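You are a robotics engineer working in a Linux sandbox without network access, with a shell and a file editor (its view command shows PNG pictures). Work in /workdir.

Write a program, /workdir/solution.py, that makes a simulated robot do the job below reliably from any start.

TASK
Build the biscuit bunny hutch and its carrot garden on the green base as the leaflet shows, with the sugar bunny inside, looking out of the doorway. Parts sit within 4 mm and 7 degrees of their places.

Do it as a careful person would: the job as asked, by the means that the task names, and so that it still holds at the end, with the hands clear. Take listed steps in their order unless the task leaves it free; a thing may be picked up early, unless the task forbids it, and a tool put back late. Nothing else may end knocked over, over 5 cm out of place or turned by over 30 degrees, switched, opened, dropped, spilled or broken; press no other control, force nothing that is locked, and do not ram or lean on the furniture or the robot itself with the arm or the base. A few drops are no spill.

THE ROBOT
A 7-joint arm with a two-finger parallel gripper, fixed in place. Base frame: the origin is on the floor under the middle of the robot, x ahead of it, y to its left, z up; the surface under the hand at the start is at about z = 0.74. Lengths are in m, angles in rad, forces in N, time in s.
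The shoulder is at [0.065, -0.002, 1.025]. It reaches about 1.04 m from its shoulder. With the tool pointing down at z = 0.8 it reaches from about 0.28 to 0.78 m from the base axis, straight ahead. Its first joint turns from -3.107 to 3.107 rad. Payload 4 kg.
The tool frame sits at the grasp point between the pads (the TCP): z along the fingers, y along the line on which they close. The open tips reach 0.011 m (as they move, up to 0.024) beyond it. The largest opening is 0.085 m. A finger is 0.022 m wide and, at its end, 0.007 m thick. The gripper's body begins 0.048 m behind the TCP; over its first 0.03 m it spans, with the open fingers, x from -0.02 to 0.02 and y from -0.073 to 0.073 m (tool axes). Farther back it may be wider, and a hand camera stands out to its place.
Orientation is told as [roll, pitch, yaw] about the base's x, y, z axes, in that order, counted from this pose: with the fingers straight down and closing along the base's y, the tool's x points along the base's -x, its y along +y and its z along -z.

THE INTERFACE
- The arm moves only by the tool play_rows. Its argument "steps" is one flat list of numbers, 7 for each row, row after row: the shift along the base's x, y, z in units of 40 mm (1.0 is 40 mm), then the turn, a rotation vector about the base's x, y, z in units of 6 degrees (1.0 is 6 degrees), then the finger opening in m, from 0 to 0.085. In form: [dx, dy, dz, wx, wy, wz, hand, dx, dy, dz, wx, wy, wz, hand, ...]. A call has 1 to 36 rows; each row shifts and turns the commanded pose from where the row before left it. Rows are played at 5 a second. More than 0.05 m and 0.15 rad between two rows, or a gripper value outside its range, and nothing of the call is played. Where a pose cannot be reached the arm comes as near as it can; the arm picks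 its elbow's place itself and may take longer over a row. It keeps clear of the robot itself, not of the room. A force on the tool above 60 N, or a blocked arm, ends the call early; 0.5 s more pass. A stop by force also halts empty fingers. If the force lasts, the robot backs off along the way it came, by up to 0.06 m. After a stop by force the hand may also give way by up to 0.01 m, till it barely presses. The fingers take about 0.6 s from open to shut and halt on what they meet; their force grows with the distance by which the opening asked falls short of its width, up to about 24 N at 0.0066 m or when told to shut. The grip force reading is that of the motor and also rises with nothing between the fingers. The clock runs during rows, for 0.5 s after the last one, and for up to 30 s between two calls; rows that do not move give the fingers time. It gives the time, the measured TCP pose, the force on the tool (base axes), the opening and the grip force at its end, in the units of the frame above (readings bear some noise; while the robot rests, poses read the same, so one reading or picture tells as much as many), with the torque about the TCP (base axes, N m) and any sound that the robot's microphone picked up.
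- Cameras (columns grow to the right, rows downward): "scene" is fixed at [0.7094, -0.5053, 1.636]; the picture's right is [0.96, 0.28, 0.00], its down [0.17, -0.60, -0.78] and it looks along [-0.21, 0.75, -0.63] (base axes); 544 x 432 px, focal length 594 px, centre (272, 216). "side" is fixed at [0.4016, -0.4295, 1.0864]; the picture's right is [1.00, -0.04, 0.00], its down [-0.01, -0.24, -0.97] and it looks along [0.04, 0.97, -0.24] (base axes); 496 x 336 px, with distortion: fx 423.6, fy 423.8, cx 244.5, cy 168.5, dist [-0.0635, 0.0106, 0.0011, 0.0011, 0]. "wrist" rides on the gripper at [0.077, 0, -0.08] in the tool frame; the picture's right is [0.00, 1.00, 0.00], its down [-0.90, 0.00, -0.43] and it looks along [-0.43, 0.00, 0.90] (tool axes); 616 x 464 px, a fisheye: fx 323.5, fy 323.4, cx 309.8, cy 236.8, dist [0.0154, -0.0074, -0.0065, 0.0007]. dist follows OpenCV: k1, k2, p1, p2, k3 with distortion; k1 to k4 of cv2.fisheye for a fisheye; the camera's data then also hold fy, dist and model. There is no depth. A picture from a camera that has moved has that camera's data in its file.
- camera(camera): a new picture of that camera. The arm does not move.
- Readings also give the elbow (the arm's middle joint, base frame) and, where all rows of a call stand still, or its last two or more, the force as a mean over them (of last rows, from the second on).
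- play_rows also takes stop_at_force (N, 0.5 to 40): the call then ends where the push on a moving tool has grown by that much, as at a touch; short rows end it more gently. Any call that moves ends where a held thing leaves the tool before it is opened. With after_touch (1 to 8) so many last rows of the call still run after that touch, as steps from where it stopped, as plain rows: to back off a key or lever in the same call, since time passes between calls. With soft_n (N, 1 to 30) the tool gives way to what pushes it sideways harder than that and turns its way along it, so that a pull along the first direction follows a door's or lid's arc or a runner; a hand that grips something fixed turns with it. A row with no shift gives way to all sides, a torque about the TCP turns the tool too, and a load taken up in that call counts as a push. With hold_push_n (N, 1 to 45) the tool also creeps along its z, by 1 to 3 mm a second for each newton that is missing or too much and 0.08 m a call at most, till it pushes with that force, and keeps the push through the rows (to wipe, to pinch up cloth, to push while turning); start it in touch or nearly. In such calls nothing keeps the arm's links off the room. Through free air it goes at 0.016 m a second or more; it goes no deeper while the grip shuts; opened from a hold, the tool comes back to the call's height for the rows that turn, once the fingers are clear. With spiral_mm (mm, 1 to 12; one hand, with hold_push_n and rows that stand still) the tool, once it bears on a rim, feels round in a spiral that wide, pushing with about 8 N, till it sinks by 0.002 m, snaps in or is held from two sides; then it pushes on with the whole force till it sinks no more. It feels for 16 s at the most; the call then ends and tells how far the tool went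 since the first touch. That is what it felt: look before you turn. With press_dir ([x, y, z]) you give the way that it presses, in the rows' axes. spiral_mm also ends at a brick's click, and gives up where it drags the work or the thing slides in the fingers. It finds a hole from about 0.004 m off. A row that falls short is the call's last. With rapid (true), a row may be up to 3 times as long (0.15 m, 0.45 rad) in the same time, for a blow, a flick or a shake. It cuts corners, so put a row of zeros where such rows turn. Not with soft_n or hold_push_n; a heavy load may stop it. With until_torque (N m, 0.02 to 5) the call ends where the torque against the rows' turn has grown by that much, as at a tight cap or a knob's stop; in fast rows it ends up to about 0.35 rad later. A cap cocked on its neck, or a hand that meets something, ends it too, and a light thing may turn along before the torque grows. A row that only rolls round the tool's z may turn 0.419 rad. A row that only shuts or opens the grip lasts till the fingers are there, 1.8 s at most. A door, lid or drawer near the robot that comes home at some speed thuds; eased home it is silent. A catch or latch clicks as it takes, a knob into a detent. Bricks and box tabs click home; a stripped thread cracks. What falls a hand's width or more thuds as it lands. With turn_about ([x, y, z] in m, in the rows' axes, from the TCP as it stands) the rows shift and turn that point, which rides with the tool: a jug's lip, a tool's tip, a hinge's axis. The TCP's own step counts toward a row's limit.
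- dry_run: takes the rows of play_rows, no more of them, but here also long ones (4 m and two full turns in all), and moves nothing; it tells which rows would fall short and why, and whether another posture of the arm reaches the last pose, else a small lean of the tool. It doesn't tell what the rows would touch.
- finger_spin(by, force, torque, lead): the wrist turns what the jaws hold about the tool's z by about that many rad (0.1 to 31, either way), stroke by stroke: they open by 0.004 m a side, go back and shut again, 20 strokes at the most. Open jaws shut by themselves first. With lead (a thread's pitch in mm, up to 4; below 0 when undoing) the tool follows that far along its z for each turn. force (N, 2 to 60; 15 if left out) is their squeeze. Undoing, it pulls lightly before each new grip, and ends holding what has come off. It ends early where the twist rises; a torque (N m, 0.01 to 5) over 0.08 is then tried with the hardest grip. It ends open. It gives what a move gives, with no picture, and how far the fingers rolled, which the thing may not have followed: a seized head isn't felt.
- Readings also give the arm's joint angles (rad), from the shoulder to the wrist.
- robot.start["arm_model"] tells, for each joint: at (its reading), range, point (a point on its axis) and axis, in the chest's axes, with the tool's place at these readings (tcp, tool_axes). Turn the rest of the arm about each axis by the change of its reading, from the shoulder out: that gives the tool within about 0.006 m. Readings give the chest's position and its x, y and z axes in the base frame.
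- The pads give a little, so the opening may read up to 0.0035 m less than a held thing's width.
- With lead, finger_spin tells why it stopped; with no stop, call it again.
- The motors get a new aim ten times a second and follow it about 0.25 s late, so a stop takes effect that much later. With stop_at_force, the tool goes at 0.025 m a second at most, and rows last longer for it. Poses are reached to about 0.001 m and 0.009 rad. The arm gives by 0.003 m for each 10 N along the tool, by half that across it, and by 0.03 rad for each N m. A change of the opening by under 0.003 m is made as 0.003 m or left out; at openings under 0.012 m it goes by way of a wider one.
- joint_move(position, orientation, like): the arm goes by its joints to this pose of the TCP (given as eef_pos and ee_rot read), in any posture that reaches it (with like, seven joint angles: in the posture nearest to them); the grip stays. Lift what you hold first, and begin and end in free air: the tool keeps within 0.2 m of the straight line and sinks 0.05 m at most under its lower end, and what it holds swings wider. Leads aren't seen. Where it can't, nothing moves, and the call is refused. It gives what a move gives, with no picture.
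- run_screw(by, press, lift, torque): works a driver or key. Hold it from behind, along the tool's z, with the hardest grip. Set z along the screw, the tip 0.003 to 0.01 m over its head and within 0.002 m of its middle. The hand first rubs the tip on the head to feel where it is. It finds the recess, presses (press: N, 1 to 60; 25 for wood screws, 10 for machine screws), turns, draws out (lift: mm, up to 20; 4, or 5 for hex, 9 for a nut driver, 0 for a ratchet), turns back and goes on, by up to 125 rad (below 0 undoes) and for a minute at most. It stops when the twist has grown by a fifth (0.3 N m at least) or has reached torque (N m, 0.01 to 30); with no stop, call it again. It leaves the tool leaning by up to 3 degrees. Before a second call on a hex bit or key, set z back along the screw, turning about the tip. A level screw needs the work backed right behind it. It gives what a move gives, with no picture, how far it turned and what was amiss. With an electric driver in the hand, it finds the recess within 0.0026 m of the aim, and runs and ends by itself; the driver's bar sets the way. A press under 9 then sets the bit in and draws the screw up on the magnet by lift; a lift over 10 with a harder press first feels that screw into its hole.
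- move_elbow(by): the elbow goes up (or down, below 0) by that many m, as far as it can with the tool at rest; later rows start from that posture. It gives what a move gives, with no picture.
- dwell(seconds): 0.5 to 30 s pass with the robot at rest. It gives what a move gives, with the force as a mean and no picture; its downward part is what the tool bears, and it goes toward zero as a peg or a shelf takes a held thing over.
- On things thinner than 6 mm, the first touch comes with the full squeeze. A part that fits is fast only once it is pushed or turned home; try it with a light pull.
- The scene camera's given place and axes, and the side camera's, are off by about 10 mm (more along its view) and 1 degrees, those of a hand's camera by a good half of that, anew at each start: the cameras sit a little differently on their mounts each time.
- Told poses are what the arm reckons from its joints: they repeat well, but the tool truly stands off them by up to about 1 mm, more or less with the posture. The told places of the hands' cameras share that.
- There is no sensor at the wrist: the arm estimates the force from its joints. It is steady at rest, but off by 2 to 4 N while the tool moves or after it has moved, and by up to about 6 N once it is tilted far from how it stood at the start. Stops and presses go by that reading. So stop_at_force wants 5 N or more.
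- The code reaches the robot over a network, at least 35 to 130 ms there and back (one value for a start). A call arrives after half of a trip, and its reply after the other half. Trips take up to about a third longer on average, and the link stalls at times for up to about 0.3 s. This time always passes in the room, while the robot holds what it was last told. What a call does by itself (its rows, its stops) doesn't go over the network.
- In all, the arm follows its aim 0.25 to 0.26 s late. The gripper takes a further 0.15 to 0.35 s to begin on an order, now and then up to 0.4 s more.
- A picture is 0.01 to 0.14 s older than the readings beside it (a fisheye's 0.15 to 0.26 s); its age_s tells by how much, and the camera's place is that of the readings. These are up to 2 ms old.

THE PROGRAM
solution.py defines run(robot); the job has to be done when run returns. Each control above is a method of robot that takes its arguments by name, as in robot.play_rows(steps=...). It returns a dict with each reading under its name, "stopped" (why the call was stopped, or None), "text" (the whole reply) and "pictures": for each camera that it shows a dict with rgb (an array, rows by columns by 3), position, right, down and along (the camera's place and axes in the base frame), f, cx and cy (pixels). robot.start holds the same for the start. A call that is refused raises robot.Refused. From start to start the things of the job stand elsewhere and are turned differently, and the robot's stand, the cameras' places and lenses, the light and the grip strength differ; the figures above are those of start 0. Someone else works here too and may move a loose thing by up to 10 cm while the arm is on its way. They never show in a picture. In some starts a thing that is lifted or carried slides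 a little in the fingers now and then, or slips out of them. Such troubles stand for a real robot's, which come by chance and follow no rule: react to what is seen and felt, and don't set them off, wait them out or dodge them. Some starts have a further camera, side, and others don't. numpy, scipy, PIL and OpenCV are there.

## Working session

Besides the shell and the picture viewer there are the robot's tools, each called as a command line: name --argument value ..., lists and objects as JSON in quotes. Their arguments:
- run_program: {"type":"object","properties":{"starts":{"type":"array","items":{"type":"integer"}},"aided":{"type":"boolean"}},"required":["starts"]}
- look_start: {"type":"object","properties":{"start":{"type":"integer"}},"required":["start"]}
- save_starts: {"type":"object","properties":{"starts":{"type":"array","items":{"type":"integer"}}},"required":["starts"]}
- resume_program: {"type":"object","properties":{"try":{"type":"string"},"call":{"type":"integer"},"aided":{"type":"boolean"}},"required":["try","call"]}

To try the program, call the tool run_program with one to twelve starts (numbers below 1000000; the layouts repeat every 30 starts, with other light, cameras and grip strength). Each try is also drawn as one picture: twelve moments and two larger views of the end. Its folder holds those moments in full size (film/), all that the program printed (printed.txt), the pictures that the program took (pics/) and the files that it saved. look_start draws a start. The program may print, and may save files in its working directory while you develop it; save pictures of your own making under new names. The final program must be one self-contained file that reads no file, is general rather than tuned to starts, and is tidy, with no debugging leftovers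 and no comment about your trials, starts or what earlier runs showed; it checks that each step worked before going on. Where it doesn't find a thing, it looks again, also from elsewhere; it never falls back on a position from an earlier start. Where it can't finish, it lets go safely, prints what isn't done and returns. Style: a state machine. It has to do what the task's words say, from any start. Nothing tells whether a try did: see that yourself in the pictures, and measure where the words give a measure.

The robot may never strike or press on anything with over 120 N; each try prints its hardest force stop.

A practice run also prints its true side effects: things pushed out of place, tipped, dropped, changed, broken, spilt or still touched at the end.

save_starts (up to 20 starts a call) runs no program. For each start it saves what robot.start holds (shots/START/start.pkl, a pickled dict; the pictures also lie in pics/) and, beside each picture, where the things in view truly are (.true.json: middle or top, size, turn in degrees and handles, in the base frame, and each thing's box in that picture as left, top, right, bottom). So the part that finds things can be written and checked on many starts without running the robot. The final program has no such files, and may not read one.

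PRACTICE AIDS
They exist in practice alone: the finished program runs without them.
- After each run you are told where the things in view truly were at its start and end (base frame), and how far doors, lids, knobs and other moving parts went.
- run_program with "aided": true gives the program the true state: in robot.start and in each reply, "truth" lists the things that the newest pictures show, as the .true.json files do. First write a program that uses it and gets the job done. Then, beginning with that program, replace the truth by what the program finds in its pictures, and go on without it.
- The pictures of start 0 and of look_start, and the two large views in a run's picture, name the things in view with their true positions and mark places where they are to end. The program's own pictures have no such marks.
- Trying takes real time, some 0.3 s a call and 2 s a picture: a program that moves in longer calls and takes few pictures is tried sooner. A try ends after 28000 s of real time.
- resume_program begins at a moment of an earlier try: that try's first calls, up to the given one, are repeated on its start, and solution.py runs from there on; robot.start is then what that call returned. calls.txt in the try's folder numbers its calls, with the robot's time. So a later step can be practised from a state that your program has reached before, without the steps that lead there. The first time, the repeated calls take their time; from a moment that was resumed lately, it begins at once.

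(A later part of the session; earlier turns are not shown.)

```bash
cd /workdir && wc -l src/*.py dev/dv.py dev/wrap.py && cat src/a_geometry.py src/b_models.py
```

```text
  256 src/a_geometry.py
  113 src/b_models.py
  294 src/c_vision.py
   51 src/d_search.py
  213 src/e_parts.py
  158 src/f_arm.py
  168 src/g_kit.py
  137 src/h_planner.py
   86 dev/dv.py
   29 dev/wrap.py
 1505 total
"""Builds the biscuit bunny hutch and its carrot garden.

The parts are known by their shapes. The wrist camera finds them by fitting those shapes to the
edges in its pictures: on the table, in the fingers and in their places. A small planner picks
grasps and ways that keep the hand clear of everything else, and a state machine takes the
leaflet's steps in order, checking each one before it goes on.
"""
import itertools
from functools import cached_property, lru_cache

import cv2
import numpy as np
from scipy import ndimage
from scipy.spatial import ConvexHull
from scipy.spatial.transform import Rotation

MM = 0.001
DEG = np.pi / 180
MM_DEG = np.array([MM, MM, MM, DEG, DEG, DEG])
UP = np.array([0.0, 0.0, 1.0])


# ---------------------------------------------------------------------------------------------
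# Poses: 4 x 4 matrices
# ---------------------------------------------------------------------------------------------

def unit(v):
    v = np.asarray(v, float)
    return v / np.maximum(np.linalg.norm(v, axis=-1, keepdims=True), 1e-12)


def length(v):
    return float(np.linalg.norm(v))


def wrap(angle):
    return (angle + np.pi) % (2 * np.pi) - np.pi


def pose(rotation=np.eye(3), position=(0.0, 0.0, 0.0)):
    T = np.eye(4)
    T[:3, :3], T[:3, 3] = rotation, position
    return T


def shift(x=0.0, y=0.0, z=0.0):
    return pose(position=(x, y, z))


def turn(x=0.0, y=0.0, z=0.0):
    """The pose that turns by this rotation vector."""
    return pose(cv2.Rodrigues(np.array([x, y, z], float))[0])


def inverse(T):
    return pose(T[:3, :3].T, -T[:3, :3].T @ T[:3, 3])


def carry(T, points):
    return np.asarray(points, float) @ T[:3, :3].T + T[:3, 3]


def rotation_vector(R):
    return Rotation.from_matrix(R[:3, :3]).as_rotvec()


def nudged(T, step):
    """T shifted by step[:3] and turned about its own origin by step[3:], both in its own axes."""
    return T @ shift(*step[:3]) @ turn(*step[3:])


def offset(A, B):
    """The step for which nudged(A, step) is B."""
    D = inverse(A) @ B
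    return np.r_[D[:3, 3], rotation_vector(D)]


def turned_about(T, point, vector):
    """T turned by a rotation vector about a point, both in the outer frame."""
    return shift(*point) @ turn(*vector) @ shift(*-np.asarray(point)) @ T


def upright_on(axis):
    """A rotation whose z is the given axis."""
    side = np.cross(UP, axis)
    return turn(*unit(side if length(side) > 1e-9 else (1, 0, 0)) * np.arctan2(length(side), axis[2]))


def heading(T):
    return float(np.arctan2(T[1, 0], T[0, 0]))


def tilt(T):
    return float(np.arccos(np.clip(T[2, 2], -1, 1)))


# ---------------------------------------------------------------------------------------------
# Shapes: unions of convex solids, with sampled edges
# ---------------------------------------------------------------------------------------------

class Solid:
    """The convex hull of some points, given in mm, and its colour."""

    def __init__(self, points, colour):
        self.hull = ConvexHull(np.asarray(points, float) * MM)
        self.points = self.hull.points[self.hull.vertices]
        self.colour = colour
        planes = self.hull.equations
        planes = planes[np.unique(planes.round(5), axis=0, return_index=True)[1]]
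        self.normals, self.levels = planes[:, :3], planes[:, 3]
        self.middle = (self.points.min(0) + self.points.max(0)) / 2
        self.radius = np.linalg.norm(self.points - self.middle, axis=1).max()

    def distance(self, points):
        """Signed distance to the surface; short of the true one off edges and corners."""
        return (points @ self.normals.T + self.levels).max(-1)

    def entry(self, eye, rays):
        """How far each unit ray runs from the eye till it enters the solid; inf if it misses."""
        found = np.full(len(rays), np.inf)
        to = self.middle - eye
        near = np.flatnonzero(to @ to - (rays @ to) ** 2 < self.radius ** 2)
        if len(near):
            slope = rays[near] @ self.normals.T
            t = -(self.normals @ eye + self.levels) / np.where(np.abs(slope) < 1e-9, 1e-9, slope)
            enter = np.where(slope <= -1e-9, t, -np.inf).max(1)
            leave = np.where(slope > -1e-9, t, np.inf).min(1)
            found[near] = np.where((enter < leave) & (enter > 0), enter, np.inf)
        return found

    def edge_samples(self, spacing):
        """Rows of point, piece of edge, and the normals of the two faces that meet there."""
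        hull, rows = self.hull, []
        for face, neighbours in enumerate(hull.neighbors):
            for k, other in enumerate(neighbours):
                normals = hull.equations[[face, other], :3]
                if other > face and normals[0] @ normals[1] < 0.99999:
                    a, b = hull.points[np.delete(hull.simplices[face], k)]
                    n = max(1, round(length(b - a) / spacing))
                    rows += [[a + (b - a) * (i + 0.5) / n, (b - a) / n, *normals] for i in range(n)]
        return np.array(rows)


class Marks:
    """Closed outlines on a level face, between a colour outside them and another within."""

    def __init__(self, outlines, level, outside, within, spacing):
        rows = []
        for outline in outlines:
            corners = np.c_[np.asarray(outline, float), np.full(len(outline), level)] * MM
            for a, b in zip(corners, np.roll(corners, -1, 0)):
                n = max(1, round(length(b - a) / spacing))
                rows += [[a + (b - a) * (i + 0.5) / n, (b - a) / n] for i in range(n)]
        self.points, self.pieces = np.array(rows).transpose(1, 0, 2)
        self.outside, self.within = outside, within


class Shape:
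    """A rigid thing made of convex solids; a flat one is ground that other things rest on."""

    def __init__(self, solids, marks=None, spacing=2 * MM, creases=True, flat=False):
        self.solids, self.marks, self.creases, self.spacing, self.flat = solids, marks, creases, spacing, flat
        self.corners = np.vstack([s.points for s in solids])
        self.low, self.high = self.corners.min(0), self.corners.max(0)
        self.middle = (self.low + self.high) / 2
        self.radius = np.linalg.norm(self.corners - self.middle, axis=1).max()
        self.colours = np.array([s.colour for s in solids], "U8")
        self.planes = np.vstack([np.c_[s.normals, s.levels] for s in solids])
        self.first_planes = np.cumsum([0] + [len(s.levels) for s in solids[:-1]])

    @cached_property
    def edges(self):
        """Samples of the edges that lie on the outside, and the solid that each belongs to."""
        rows, owners = [], []
        for i, solid in enumerate(self.solids):
            samples = solid.edge_samples(self.spacing)
            for other in self.solids:
                if other is not solid:
                    samples = samples[other.distance(samples[:, 0]) > 0.05 * MM]
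            rows.append(samples)
            owners.append(np.full(len(samples), i))
        return (*np.vstack(rows).transpose(1, 0, 2), np.concatenate(owners))

    @cached_property
    def frame(self):
        """Points along all edges: two shapes touch only if those of one enter the other."""
        return np.vstack([self.corners] + [s.edge_samples(self.spacing)[:, 0] for s in self.solids])

    def entry(self, eye, rays):
        """For each ray, how far it runs to the shape and which solid it meets."""
        runs = np.array([s.entry(eye, rays) for s in self.solids])
        return runs.min(0), runs.argmin(0)

    def distance(self, points):
        beyond = self.planes[:, :3] @ points.T + self.planes[:, 3:]
        return np.maximum.reduceat(beyond, self.first_planes).min(0)

    def gap_to(self, points, most):
        """The distance of the nearest of the points, if it is under a limit."""
        points = points[((points > self.low - most) & (points < self.high + most)).all(1)]
        return min(most, self.distance(points).min()) if len(points) else most


def clearance(bodies, obstacles, most=0.03):
    """The least gap between two groups of things, each thing a shape with its pose."""
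    for a, A in bodies:
        middle = carry(A, a.middle)
        for b, B in obstacles:
            local = (middle - B[:3, 3]) @ B[:3, :3]
            if length(local - np.clip(local, b.low, b.high)) - a.radius < most:
                relative = inverse(B) @ A
                most = b.gap_to(carry(relative, a.frame), most)
                most = a.gap_to(carry(inverse(relative), b.frame), most)
                if most < 0:
                    return most
    return most


def rectangle(x, y, width, depth):
    return [(x + i * width / 2, y + j * depth / 2) for i, j in ((-1, -1), (1, -1), (1, 1), (-1, 1))]


def circle(x, y, radius, sides=20):
    angles = (np.arange(sides) + 0.5) * 2 * np.pi / sides
    return np.c_[x + radius * np.cos(angles), y + radius * np.sin(angles)]


def rounded(width, depth, radius):
    return [(x + np.sign(x) * (width / 2 - radius), y + np.sign(y) * (depth / 2 - radius))
            for x, y in circle(0, 0, radius, 12)]


def box(xs, ys, zs):
    return list(itertools.product(xs, ys, zs))


def slab(outline, bottom, top):
    return [(x, y, z) for x, y in outline for z in (bottom, top)]


def panel(outline, thickness):
    return [(x, y, z) for x, z in outline for y in (-thickness / 2, thickness / 2)]


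def lathe(profile, sides=20):
    return [(x, y, z) for radius, z in profile for x, y in circle(0, 0, radius, sides)]


def egg(middle, radii, rings=7, sides=14):
    angles = (np.arange(rings) + 0.5) * np.pi / rings
    return np.array(lathe(zip(np.sin(angles), np.cos(angles)), sides)) * 1.02 * radii + middle


def mirrored(outline):
    """An outline and its mirror image."""
    return [outline, [(-x, z) for x, z in outline]]


# ---------------------------------------------------------------------------------------------
# The kit, what stands around it, and the hand (outlines in mm)
# ---------------------------------------------------------------------------------------------

TABLE = 0.74
SLOPE = 32 * DEG

# name: (log red/green, log blue/green), their spreads, the least brightness
COLOURS = {
    "green": ((-0.53, -0.69), (0.25, 0.3), 0.1),
    "biscuit": ((0.39, -0.62), (0.12, 0.24), 0.1),
    "orange": ((0.7, -1.15), (0.2, 0.45), 0.08),
    "yellow": ((0.09, -0.75), (0.1, 0.33), 0.15),
    "pink": ((0.37, 0.14), (0.2, 0.17), 0.15),
    "rose": ((0.48, 0.08), (0.3, 0.17), 0.15),
    "wafer": ((0.2, -0.45), (0.11, 0.2), 0.4),
    "cocoa": ((0.4, -0.5), (0.25, 0.35), 0.03),
    "lime": ((-0.3, -0.72), (0.2, 0.3), 0.06),
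    "leaf": ((-0.45, -0.85), (0.45, 0.5), 0.04),
    "white": ((0.04, -0.06), (0.12, 0.18), 0.38),
    "wood": ((0.23, -0.35), (0.09, 0.15), 0.1),
}

SLOTS = ([rectangle(-60, y, 90.3, 8.4) for y in (-37, 37)] + [rectangle(x, 0, 8.4, 59.8) for x in (-99, -21)]
         + [rectangle(62, y, 74.4, 8.4) for y in (-50, 50)] + [rectangle(112, 0, 8.4, 74.4)]
         + [circle(x, y, 7, 14) for x in (40, 80) for y in (-19, 19)])
BASE = Shape([Solid(slab(rounded(256, 132, 5), 0, 16), "green")],
             Marks(SLOTS, 16, "green", "hollow", 3 * MM), spacing=4 * MM, creases=False, flat=True)


def gable_shape(doorway):
    """A gable: the slopes end in hooks that hold the roof."""
    def eave(along, above):
        return along * np.cos(SLOPE) + above * np.sin(SLOPE), 95 - along * np.sin(SLOPE) + above * np.cos(SLOPE)

    right, left = mirrored([eave(56, 0), eave(56, -8)])
    outlines = [[(0, 95), *right, *left], *mirrored([eave(56, 6), eave(62, 6), (44, 45.5), eave(56, -14)])]
    if doorway:
        outlines += mirrored([(18.5, 0), (44, 0), (44, 62), (18.5, 62)])
        outlines += mirrored([(18.5, 40.5), (15.7, 50.3), (18.5, 62)])
        outlines += mirrored([(15.7, 50.3), (8.7, 56.8), (18.5, 62)])
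        outlines += mirrored([(8.7, 56.8), (0, 59), (0, 62), (18.5, 62)])
    else:
        outlines.append(rectangle(0, 31, 88, 62))
    return Shape([Solid(panel(outline, 6), "biscuit") for outline in outlines])


def fence_shape():
    pickets = [[(x - 5.95, 31), (x - 5.95, 32.5), (x, 37.3), (x + 5.95, 32.5), (x + 5.95, 31)]
               for x in (np.arange(6) - 2.5) * 11.9]
    return Shape([Solid(panel(outline, 6.4), "yellow") for outline in [rectangle(0, 16.25, 71.4, 32.5), *pickets]])


def roll_shape():
    cuts = np.r_[-45, np.repeat(np.arange(-36, 37, 12), 2) + np.tile([-1.5, 1.5], 7), 45]
    return Shape([Solid(slab(circle(0, 0, 6.5 + i % 2 / 10, 12), *cuts[i:i + 2]), ("wafer", "cocoa")[i % 2])
                  for i in range(15)], spacing=3 * MM)


def bunny_shape():
    """The bunny looks along its -y."""
    solids = [Solid(lathe([(12, 0), (13, 5.8), (13.3, 11.5), (11.6, 16.2), (9.6, 20.1), (6.3, 24)]), "white"),
              Solid(egg((0, -2.5, 29.6), (9.2, 9.2, 8.3)), "white"),
              Solid(egg((0, 12, 9.3), (3.2, 3.2, 3.2), 4, 8), "white"),
              Solid(egg((0, -11.9, 29), (1.5, 0.5, 1.2), 3, 6), "rose")]
    for x in (-4.3, 4.3):
        eye = carry(turn(-0.3, 0, x / 9), egg((0, 0, 0), (1.3, 0.3, 1.3), 3, 8)) + (x, -10.6, 32.1)
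        solids += [Solid(egg((x, -0.3, 43), (3.6, 1.6, 8.4), 6, 8), "white"),
                   Solid(egg((x, -2.1, 43), (1.8, 0.3, 6), 5, 6), "rose"), Solid(eye, "dark")]
    return Shape(solids, creases=False)


WINDOW_GABLE, DOORWAY_GABLE = gable_shape(False), gable_shape(True)
WALL = Shape([Solid(panel(rectangle(0, 29.6, 57.5, 59.2), 6.2), "biscuit")])
FENCE, ROLL, BUNNY = fence_shape(), roll_shape(), bunny_shape()
ROOF = Shape([Solid(slab(rectangle(0, 0, 53.2, 97.2), 0, 6), "biscuit"),
              Solid(slab(rectangle(0, 0, 50.4, 94.4), 5, 7), "pink"),
              Solid(lathe([(7.4, 6), (7.4, 19.2), (5.9, 21.9), (2.5, 23.3)], 16), "lime")], spacing=2.5 * MM)
CARROT = Shape([Solid(lathe([(4, 0), (6.1, 12), (7.4, 27), (6.9, 32.7), (3.7, 34.8)], 16), "orange"),
                Solid(lathe([(2, 33.8), (5.4, 46), (3.9, 47)], 8), "leaf")], creases=False)

LEAFLET = Shape([Solid([(x, y, z) for x in (-210, 210) for y, z in ((0, 0), (141, 265), (141, 0))], "white")],
                spacing=8 * MM, creases=False)
BOTTLE = Shape([Solid(lathe([(17, 0), (17, 62)], 12), "dark"), Solid(lathe([(17, 62), (17, 72), (4, 102)], 12), "white")],
               spacing=5 * MM, creases=False)

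WIDE_OPEN = 0.085
WRIST = Shape([Solid(points, "dark") for points in (
    slab(circle(0, 0, 42, 10), -137, -90), box((-57, -30), (-19, 19), (-123, -79)),
    box((30, 98), (-26, 26), (-119, -82)), box((0, 81), (-46, 46), (-166, -136)),
    slab(circle(0, 0, 48, 10), -360, -137))], spacing=8 * MM)


def tip_reach(gap):
    """How far the finger tips stand beyond the TCP at this opening."""
    return np.sqrt(57.5 ** 2 - (gap / MM / 2 - 5.5) ** 2) * MM - 33.3 * MM


@lru_cache(maxsize=None)
def _fingers(half):
    tip = tip_reach(2 * half * MM) / MM
    pieces = [box((-11, 11), (half, half + 7), (tip - 38, tip)),
              box((-7.5, 7.5), (half + 7, half + 13.5), (tip - 38, tip - 6)),
              box((-15, 15), (half, half + 32), (tip - 52, tip - 36)) + box((-19, 19), (6, 66 + half / 5), (-85, -60))]
    return Shape([Solid(np.multiply(piece, (1, side, 1)), "dark") for piece in pieces for side in (-1, 1)]
                 + [Solid(box((-20, 20), (-42, 42), (-100, -48)), "dark")], spacing=4 * MM)


def fingers(gap):
    """The gripper at this opening, in the tool's frame."""
    return _fingers(round(gap / MM * 2) / 4)
```

```bash
cd /workdir && cat src/c_vision.py src/d_search.py
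```

```text
# ---------------------------------------------------------------------------------------------
# Pictures and the fitting of shapes to their edges
# ---------------------------------------------------------------------------------------------

class View:
    """One picture with its camera. A wrist picture also knows the hand that took it."""

    def __init__(self, picture, white=None, tool=None, gap=None):
        axes = np.array([picture["right"], picture["down"], picture["along"]], float).T
        u, _, vt = np.linalg.svd(axes)
        self.told = pose(u @ vt, picture["position"])
        self.T = self.told
        self.focal = np.array([picture["f"], picture.get("fy", picture["f"])], float)
        self.centre = np.array([picture["cx"], picture["cy"]], float)
        self.fisheye = picture.get("model") == "fisheye"
        self.dist = np.array(picture.get("dist", np.zeros(5)), float)
        self.tool, self.gap = tool, gap
        image = cv2.GaussianBlur(np.asarray(picture["rgb"], np.float32), (0, 0), 0.6)
        self.white = white_of(image) if white is None else white
        image = image / self.white.astype(np.float32)
        self.image = image / np.float32(np.percentile(image[::4, ::4].mean(2), 92))
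        self.size = np.array(self.image.shape[1::-1])

    @property
    def eye(self):
        return self.T[:3, 3]

    def project(self, points):
        X = (points - self.eye) @ self.T[:3, :3]
        k = self.dist
        if self.fisheye:
            r = np.maximum(np.hypot(X[..., 0], X[..., 1]), 1e-12)
            t = np.minimum(np.arctan2(r, X[..., 2]), 1.5)
            t2 = t * t
            scale = t * (1 + t2 * (k[0] + t2 * (k[1] + t2 * (k[2] + t2 * k[3])))) / r
        else:
            z = np.maximum(X[..., 2], 1e-3)
            r2 = np.minimum((X[..., 0] ** 2 + X[..., 1] ** 2) / z ** 2, 1.0)
            scale = (1 + r2 * (k[0] + r2 * (k[1] + r2 * k[4]))) / z
        return X[..., :2] * scale[..., None] * self.focal + self.centre

    def rays(self, pixels):
        q = (np.asarray(pixels, float) - self.centre) / self.focal
        bent = np.maximum(np.linalg.norm(q, axis=-1), 1e-9)
        k, t = self.dist, bent
        for _ in range(5):
            t2 = t * t
            rest = k[2] + t2 * k[3] if self.fisheye else k[4]
            t = bent / (1 + t2 * (k[0] + t2 * (k[1] + t2 * rest)))
        angle = t if self.fisheye else np.arctan(t)
        local = np.concatenate([q * (np.sin(angle) / bent)[..., None], np.cos(angle)[..., None]], -1)
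        return local @ self.T[:3, :3].T

    def holds(self, pixels, border=3):
        inside = ((pixels > border) & (pixels < self.size - 1 - border)).all(-1)
        if self.fisheye:
            inside &= np.linalg.norm((pixels - self.centre) / self.focal, axis=-1) < 1.02
        return inside

    def sample(self, pixels, image=None):
        """The picture's values at an array of pixels of any shape."""
        image = self.image if image is None else image
        flat = np.asarray(pixels, np.float32).reshape(-1, 2)
        padded = np.zeros((len(flat) // 1024 * 1024 + 1024, 2), np.float32)
        padded[:len(flat)] = flat
        values = cv2.remap(image, padded.reshape(-1, 1024, 2), None, cv2.INTER_LINEAR)
        return values.reshape(len(padded), -1)[:len(flat)].reshape(pixels.shape[:-1] + image.shape[2:])

    def hand(self):
        """The fingers as things that hide others."""
        return [] if self.tool is None else [(fingers(self.gap), self.tool)]

    @cached_property
    def unblocked(self):
        """An image that is 1 where the picture shows the room, and not the fingers or the lens's rim."""
        columns, rows = self.size // 4
        pixels = np.stack(np.meshgrid(np.arange(columns), np.arange(rows)), -1).reshape(-1, 2) * 4 + 1.5
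        free = self.holds(pixels) & ~hidden(self.eye, self.eye + self.rays(pixels), self.hand())
        free = cv2.erode(free.reshape(rows, columns).astype(np.float32), np.ones((3, 3)))
        return cv2.resize(free, tuple(self.size), interpolation=cv2.INTER_NEAREST)


def white_of(image):
    """The colour of white things in a picture, scaled to a mean of one."""
    pixels = image[::3, ::3].reshape(-1, 3)
    top = pixels.max(1)
    pale = pixels[(top - pixels.min(1) < 0.4 * top) & (top < 250)]
    bright = pale[pale.sum(1) >= np.percentile(pale.sum(1), 85)]
    white = np.median(bright, 0)
    return white / white.mean()


def hue_of(rgb):
    """Two measures of colour that hardly depend on brightness: red and blue against green."""
    logs = np.log(np.maximum(rgb, 0) + 0.04)
    return logs[..., 0] - logs[..., 1], logs[..., 2] - logs[..., 1]


def likeness(rgb, colour):
    """0 to 1: how well pixels agree with a named colour."""
    brightness = rgb.mean(-1)
    if colour == "dark":
        return np.clip((0.6 - brightness) / 0.25, 0, 1)
    (red, blue), (red_spread, blue_spread), dimmest = COLOURS[colour]
    a, b = hue_of(rgb)
    off = ((a - red) / red_spread) ** 2 + ((b - blue) / blue_spread) ** 2
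    return np.clip(2 * brightness / dimmest - 1, 0, 1) / (1 + off ** 2)


def hidden(eye, points, things, slack=1 * MM):
    """Which of the points lie behind one of the things, each a shape with its pose."""
    reach = np.linalg.norm(points - eye, axis=1)
    rays = (points - eye) / reach[:, None]
    covered = np.zeros(len(points), bool)
    for shape, T in things:
        to = carry(T, shape.middle) - eye
        near = ~covered & (to @ to - (rays @ to) ** 2 < shape.radius ** 2)
        if near.any():
            runs = shape.entry(carry(inverse(T), eye), rays[near] @ T[:3, :3])[0]
            covered[near] = runs < reach[near] - slack
    return covered


class Outline:
    """The edges of a shape that a view should show: points, outward normals and colours."""

    def __init__(self, shape, T, view, others=()):
        eye = carry(inverse(T), view.eye)
        points, pieces, first, second, owners = shape.edges
        rays = unit(points - eye)
        a, b = (first * rays).sum(1), (second * rays).sum(1)
        rim = a * b < 0
        keep = rim | (shape.creases & (a < -0.05) & (b < -0.05) & ((first * second).sum(1) < 0.75))
        normals = np.where(rim[:, None], first * np.abs(b)[:, None] + second * np.abs(a)[:, None],
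                           np.cross(pieces, rays))
        points, pieces, owners, rim, normals = (x[keep] for x in (points, pieces, owners, rim, unit(normals)))
        inner = shape.colours[owners]
        outer = np.where(rim, "any", inner)
        if len(shape.solids) > 1:
            depth = np.linalg.norm(points - eye, axis=1)
            aside = normals * depth[:, None] / view.focal[0] * 0.8
            runs, met = shape.entry(eye, unit(np.vstack([points - aside, points + aside]) - eye))
            (runs_in, runs_out), (met_in, met_out) = runs.reshape(2, -1), met.reshape(2, -1)
            inner = shape.colours[met_in]
            outer = np.where(np.isfinite(runs_out), shape.colours[met_out], "any")
            own_in, own_out = (met_in == owners) & np.isfinite(runs_in), (met_out == owners) & np.isfinite(runs_out)
            keep = (own_in | (own_out & (np.abs(runs_in - depth) < 2 * MM))) & (own_out | (runs_out > depth - 2 * MM))
            keep &= (inner != outer) | (own_in & np.where(rim, runs_out > depth + 4 * MM, own_out))
            points, pieces, normals, inner, outer = (x[keep] for x in (points, pieces, normals, inner, outer))
        marks = shape.marks
        if marks is not None and eye[2] > marks.points[0, 2]:
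            keep = ~hidden(eye, marks.points, [(shape, pose())])
            points = np.vstack([points, marks.points[keep]])
            pieces = np.vstack([pieces, marks.pieces[keep]])
            normals = np.vstack([normals, unit(np.cross(marks.pieces, marks.points - eye))[keep]])
            inner = np.r_[inner, np.full(keep.sum(), marks.outside)]
            outer = np.r_[outer, np.full(keep.sum(), marks.within)]
        span = np.linalg.norm(np.cross(pieces, unit(points - eye)), axis=1)
        points, normals = carry(T, points), normals @ T[:3, :3].T
        pixel = np.linalg.norm(points - view.eye, axis=1) / view.focal[0]
        keep = view.holds(view.project(points))
        for side in (-2, 2):
            keep[keep] = ~hidden(view.eye, (points + side * normals * pixel[:, None])[keep],
                                 [*others, *view.hand()], 2.5 * MM)
        self.points, self.normals, self.pixel = points[keep], normals[keep], pixel[keep]
        self.inner, self.outer = inner[keep], outer[keep]
        self.span = (span / pixel)[keep]
        self.view = view

    def evidence(self, reach):
        """Along each normal, pixel by pixel: how much it looks like this edge, and the contrast."""
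        steps = np.arange(-reach - 2, reach + 3)
        across = self.points[:, None] + self.normals[:, None] * (self.pixel[:, None] * steps)[..., None]
        rgb = self.view.sample(self.view.project(across))
        contrast = np.linalg.norm(rgb[:, 2:] - rgb[:, :-2], axis=-1)
        before, after = rgb[:, :-4], rgb[:, 4:]
        score = contrast[:, 1:-1] / (rgb[:, 2:-2].mean(-1) + 0.15)
        score = score ** 2 / (score ** 2 + 0.09 ** 2)
        for inner, outer in set(zip(self.inner, self.outer)):
            rows = (self.inner == inner) & (self.outer == outer)
            agree = likeness(before[rows], inner)
            if outer == "hollow":
                light = before[rows].mean(-1)
                agree *= (light / np.maximum.accumulate(light + 1e-6, 1)) ** 3
                agree *= np.clip(4 * (1 - after[rows].mean(-1) / (light + 1e-6)), 0, 1)
            elif outer == "any":
                agree *= 1 - 0.6 * likeness(after[rows], inner)
            elif outer == inner:
                agree *= 0.7 * likeness(after[rows], inner)
            else:
                agree *= 0.3 + 0.7 * likeness(after[rows], outer)
            score[rows] *= agree
        peak = (contrast[:, 1:-1] >= contrast[:, :-2]) & (contrast[:, 1:-1] > contrast[:, 2:])
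        return score * peak, contrast

    def measure(self, reach):
        """How many pixels outward the picture has each edge point, and how surely."""
        score, contrast = self.evidence(reach)
        steps = np.arange(-reach, reach + 1)
        best = (score * np.exp(-0.5 * (steps / (0.8 * reach)) ** 2)).argmax(1)
        rows = np.arange(len(best))
        low, mid, high = (contrast[rows, best + i] for i in range(3))
        between = np.clip(0.5 * (high - low) / np.maximum(2 * mid - low - high, 1e-6), -0.5, 0.5)
        return steps[best] + between, score[rows, best]

    def slopes(self, T):
        """How each edge point moves outward, in pixels, as pose T is nudged."""
        normals = self.normals @ T[:3, :3]
        return np.c_[normals, np.cross(carry(inverse(T), self.points), normals)] / self.pixel[:, None]


def robust_step(slopes, misses, weights, stiffness, pull, scale):
    """The step that best explains the misses, against a prior; also how well it is pinned down."""
    step = np.zeros(slopes.shape[1])
    for width in scale * np.array([2.0, 1.4, 1.0, 1.0]):
        trust = weights / (1 + ((misses - slopes @ step) / width) ** 2) ** 2
        information = slopes.T @ (slopes * trust[:, None]) + stiffness
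        step = np.linalg.solve(information, slopes.T @ (trust * misses) + stiffness @ pull)
    return step, information


def weight_of(outline, sure, reach):
    return sure * np.minimum(outline.span, 6) / 6 / max(1.0, reach / 3) ** 2


def agreement(shape, T, views, others=()):
    """The share of the shape's outline that the views bear out, and that outline's length in px.

    A short outline counts for less, as it may agree by chance.
    """
    borne = total = 0.0
    for view in views:
        outline = Outline(shape, T, view, others)
        if len(outline.span):
            misses, sure = outline.measure(2)
            borne += (outline.span * sure * np.exp(-0.5 * (misses / 1.3) ** 2)).sum()
            total += outline.span.sum()
    return borne / (total + 25), total


def fit(shape, T, views, spread, others=(), reaches=(10, 6, 4, 3, 2), pivot=None):
    """The pose near T at which the shape's edges lie on those in the views.

    spread says how far it may be from T, along and about the axes of a pivot (its own if none).
    """
    prior = T
    lever = pose() if pivot is None else inverse(pivot) @ T
    lift = np.kron(np.eye(2), lever[:3, :3])
    lift[:3, 3:] = np.cross(lever[:3, 3], lever[:3, :3], axis=0)
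    stiffness = lift.T @ np.diag(1 / np.asarray(spread, float) ** 2) @ lift
    for reach in reaches:
        rows = []
        for view in views:
            outline = Outline(shape, T, view, others)
            if len(outline.span):
                misses, sure = outline.measure(reach)
                rows.append(np.c_[outline.slopes(T), misses, weight_of(outline, sure, reach)])
        if not rows:
            break
        rows = np.vstack(rows)
        step, _ = robust_step(rows[:, :6], rows[:, 6], rows[:, 7], stiffness, offset(T, prior),
                              max(1.0, reach / 2.5))
        T = nudged(T, step)
    return T


def calibrate(T, views, reaches=(16, 16, 10, 6, 4, 3, 2, 2)):
    """Finds, from views of the base, its pose and how the camera truly sits on its mount."""
    prior, mount = T, pose()
    spread = np.r_[0.05, 0.05, 1 * MM, 0.1 * DEG, 0.1 * DEG, 0.3, 8 * MM, 8 * MM, 20 * MM, [1 * DEG] * 3,
                   ([0.3 * MM] * 3 + [0.02 * DEG] * 3) * len(views)]
    wobble = [pose() for _ in views]
    for reach in reaches:
        rows = []
        for i, view in enumerate(views):
            view.T = view.told @ mount @ wobble[i]
            outline = Outline(BASE, T, view)
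            if len(outline.span):
                misses, sure = outline.measure(reach)
                slopes = np.zeros((len(misses), len(spread)))
                slopes[:, :6] = outline.slopes(T)
                slopes[:, 6:12] = slopes[:, 12 + 6 * i:18 + 6 * i] = -outline.slopes(view.T)
                rows.append(np.c_[slopes, misses, weight_of(outline, sure, reach)])
        rows = np.vstack(rows)
        pull = np.concatenate([offset(T, prior)] + [offset(W, pose()) for W in [mount, *wobble]])
        step, _ = robust_step(rows[:, :-2], rows[:, -2], rows[:, -1], np.diag(1 / spread ** 2), pull,
                              max(1.0, reach / 2.5))
        T, mount = nudged(T, step[:6]), nudged(mount, step[6:12])
        wobble = [nudged(W, step[12 + 6 * i:18 + 6 * i]) for i, W in enumerate(wobble)]
    for view, W in zip(views, wobble):
        view.T = view.told @ mount @ W
    return T, mount


# ---------------------------------------------------------------------------------------------
# Finding the flat things: the base, the racks, the tray and the leaflets
# ---------------------------------------------------------------------------------------------

class Plan:
    """A level grid in some frame, on which pictures are laid out as seen from above."""

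    def __init__(self, frame, low, high, pitch):
        self.frame, self.low, self.pitch = frame, np.array(low, float), pitch
        self.cells = np.stack(np.meshgrid(*(np.arange(a, b, pitch) for a, b in zip(low, high))), -1)

    def lay(self, view, height):
        """A view's colours at the cells, taken at this height, and 1 where it sees them."""
        pixels = view.project(carry(self.frame, np.dstack([self.cells, np.full(self.cells.shape[:2], height)])))
        return view.sample(pixels), view.sample(pixels, view.unblocked)

    def chart(self, views, height, measure):
        """The mean, over the views that see each cell, of a measure of its colour; 0 if none does."""
        total, count = 0.0, 0.0
        for view in views:
            rgb, seen = self.lay(view, height)
            total, count = total + measure(rgb) * seen, count + seen
        return (total / np.maximum(count, 0.5)).astype(np.float32)

    def best_match(self, chart, pattern, yaws):
        """Where a pattern of weighted outlines suits the chart best: the score (to 1) and the pose."""
        size = int(max(np.linalg.norm(outline, axis=1).max() for outline, _ in pattern) * MM / self.pitch) + 2
        best = (-np.inf, None)
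        for yaw in yaws:
            stencil = np.zeros((2 * size + 1, 2 * size + 1), np.float32)
            for outline, weight in pattern:
                corners = np.asarray(outline) @ turn(z=yaw)[:2, :2].T * MM / self.pitch + size
                cv2.fillPoly(stencil, [np.round(corners * 16).astype(np.int32)], weight, shift=4)
            scores = cv2.filter2D(chart, -1, stencil / np.abs(stencil).sum(), borderType=cv2.BORDER_CONSTANT)
            cell = np.unravel_index(scores.argmax(), scores.shape)
            if scores[cell] > best[0]:
                best = (scores[cell], self.frame @ shift(*self.cells[cell]) @ turn(z=yaw))
        return best


BASE_PATTERN = ([(rectangle(0, 0, 296, 172), -1), (rectangle(0, 0, 256, 132), 1)]
                + [(outline, -2) for outline in SLOTS])


def spot_base(view, middle, half, pitch):
    """The pose within a square at which one view looks most like the base, and the score."""
    plan = Plan(shift(*middle[:2], TABLE), (-half, -half), (half, half), pitch)
    chart = plan.chart([view], 16 * MM, lambda rgb: 2 * likeness(rgb, "green") - 1)
    return plan.best_match(chart, BASE_PATTERN, np.arange(0, 360, 4) * DEG)
```

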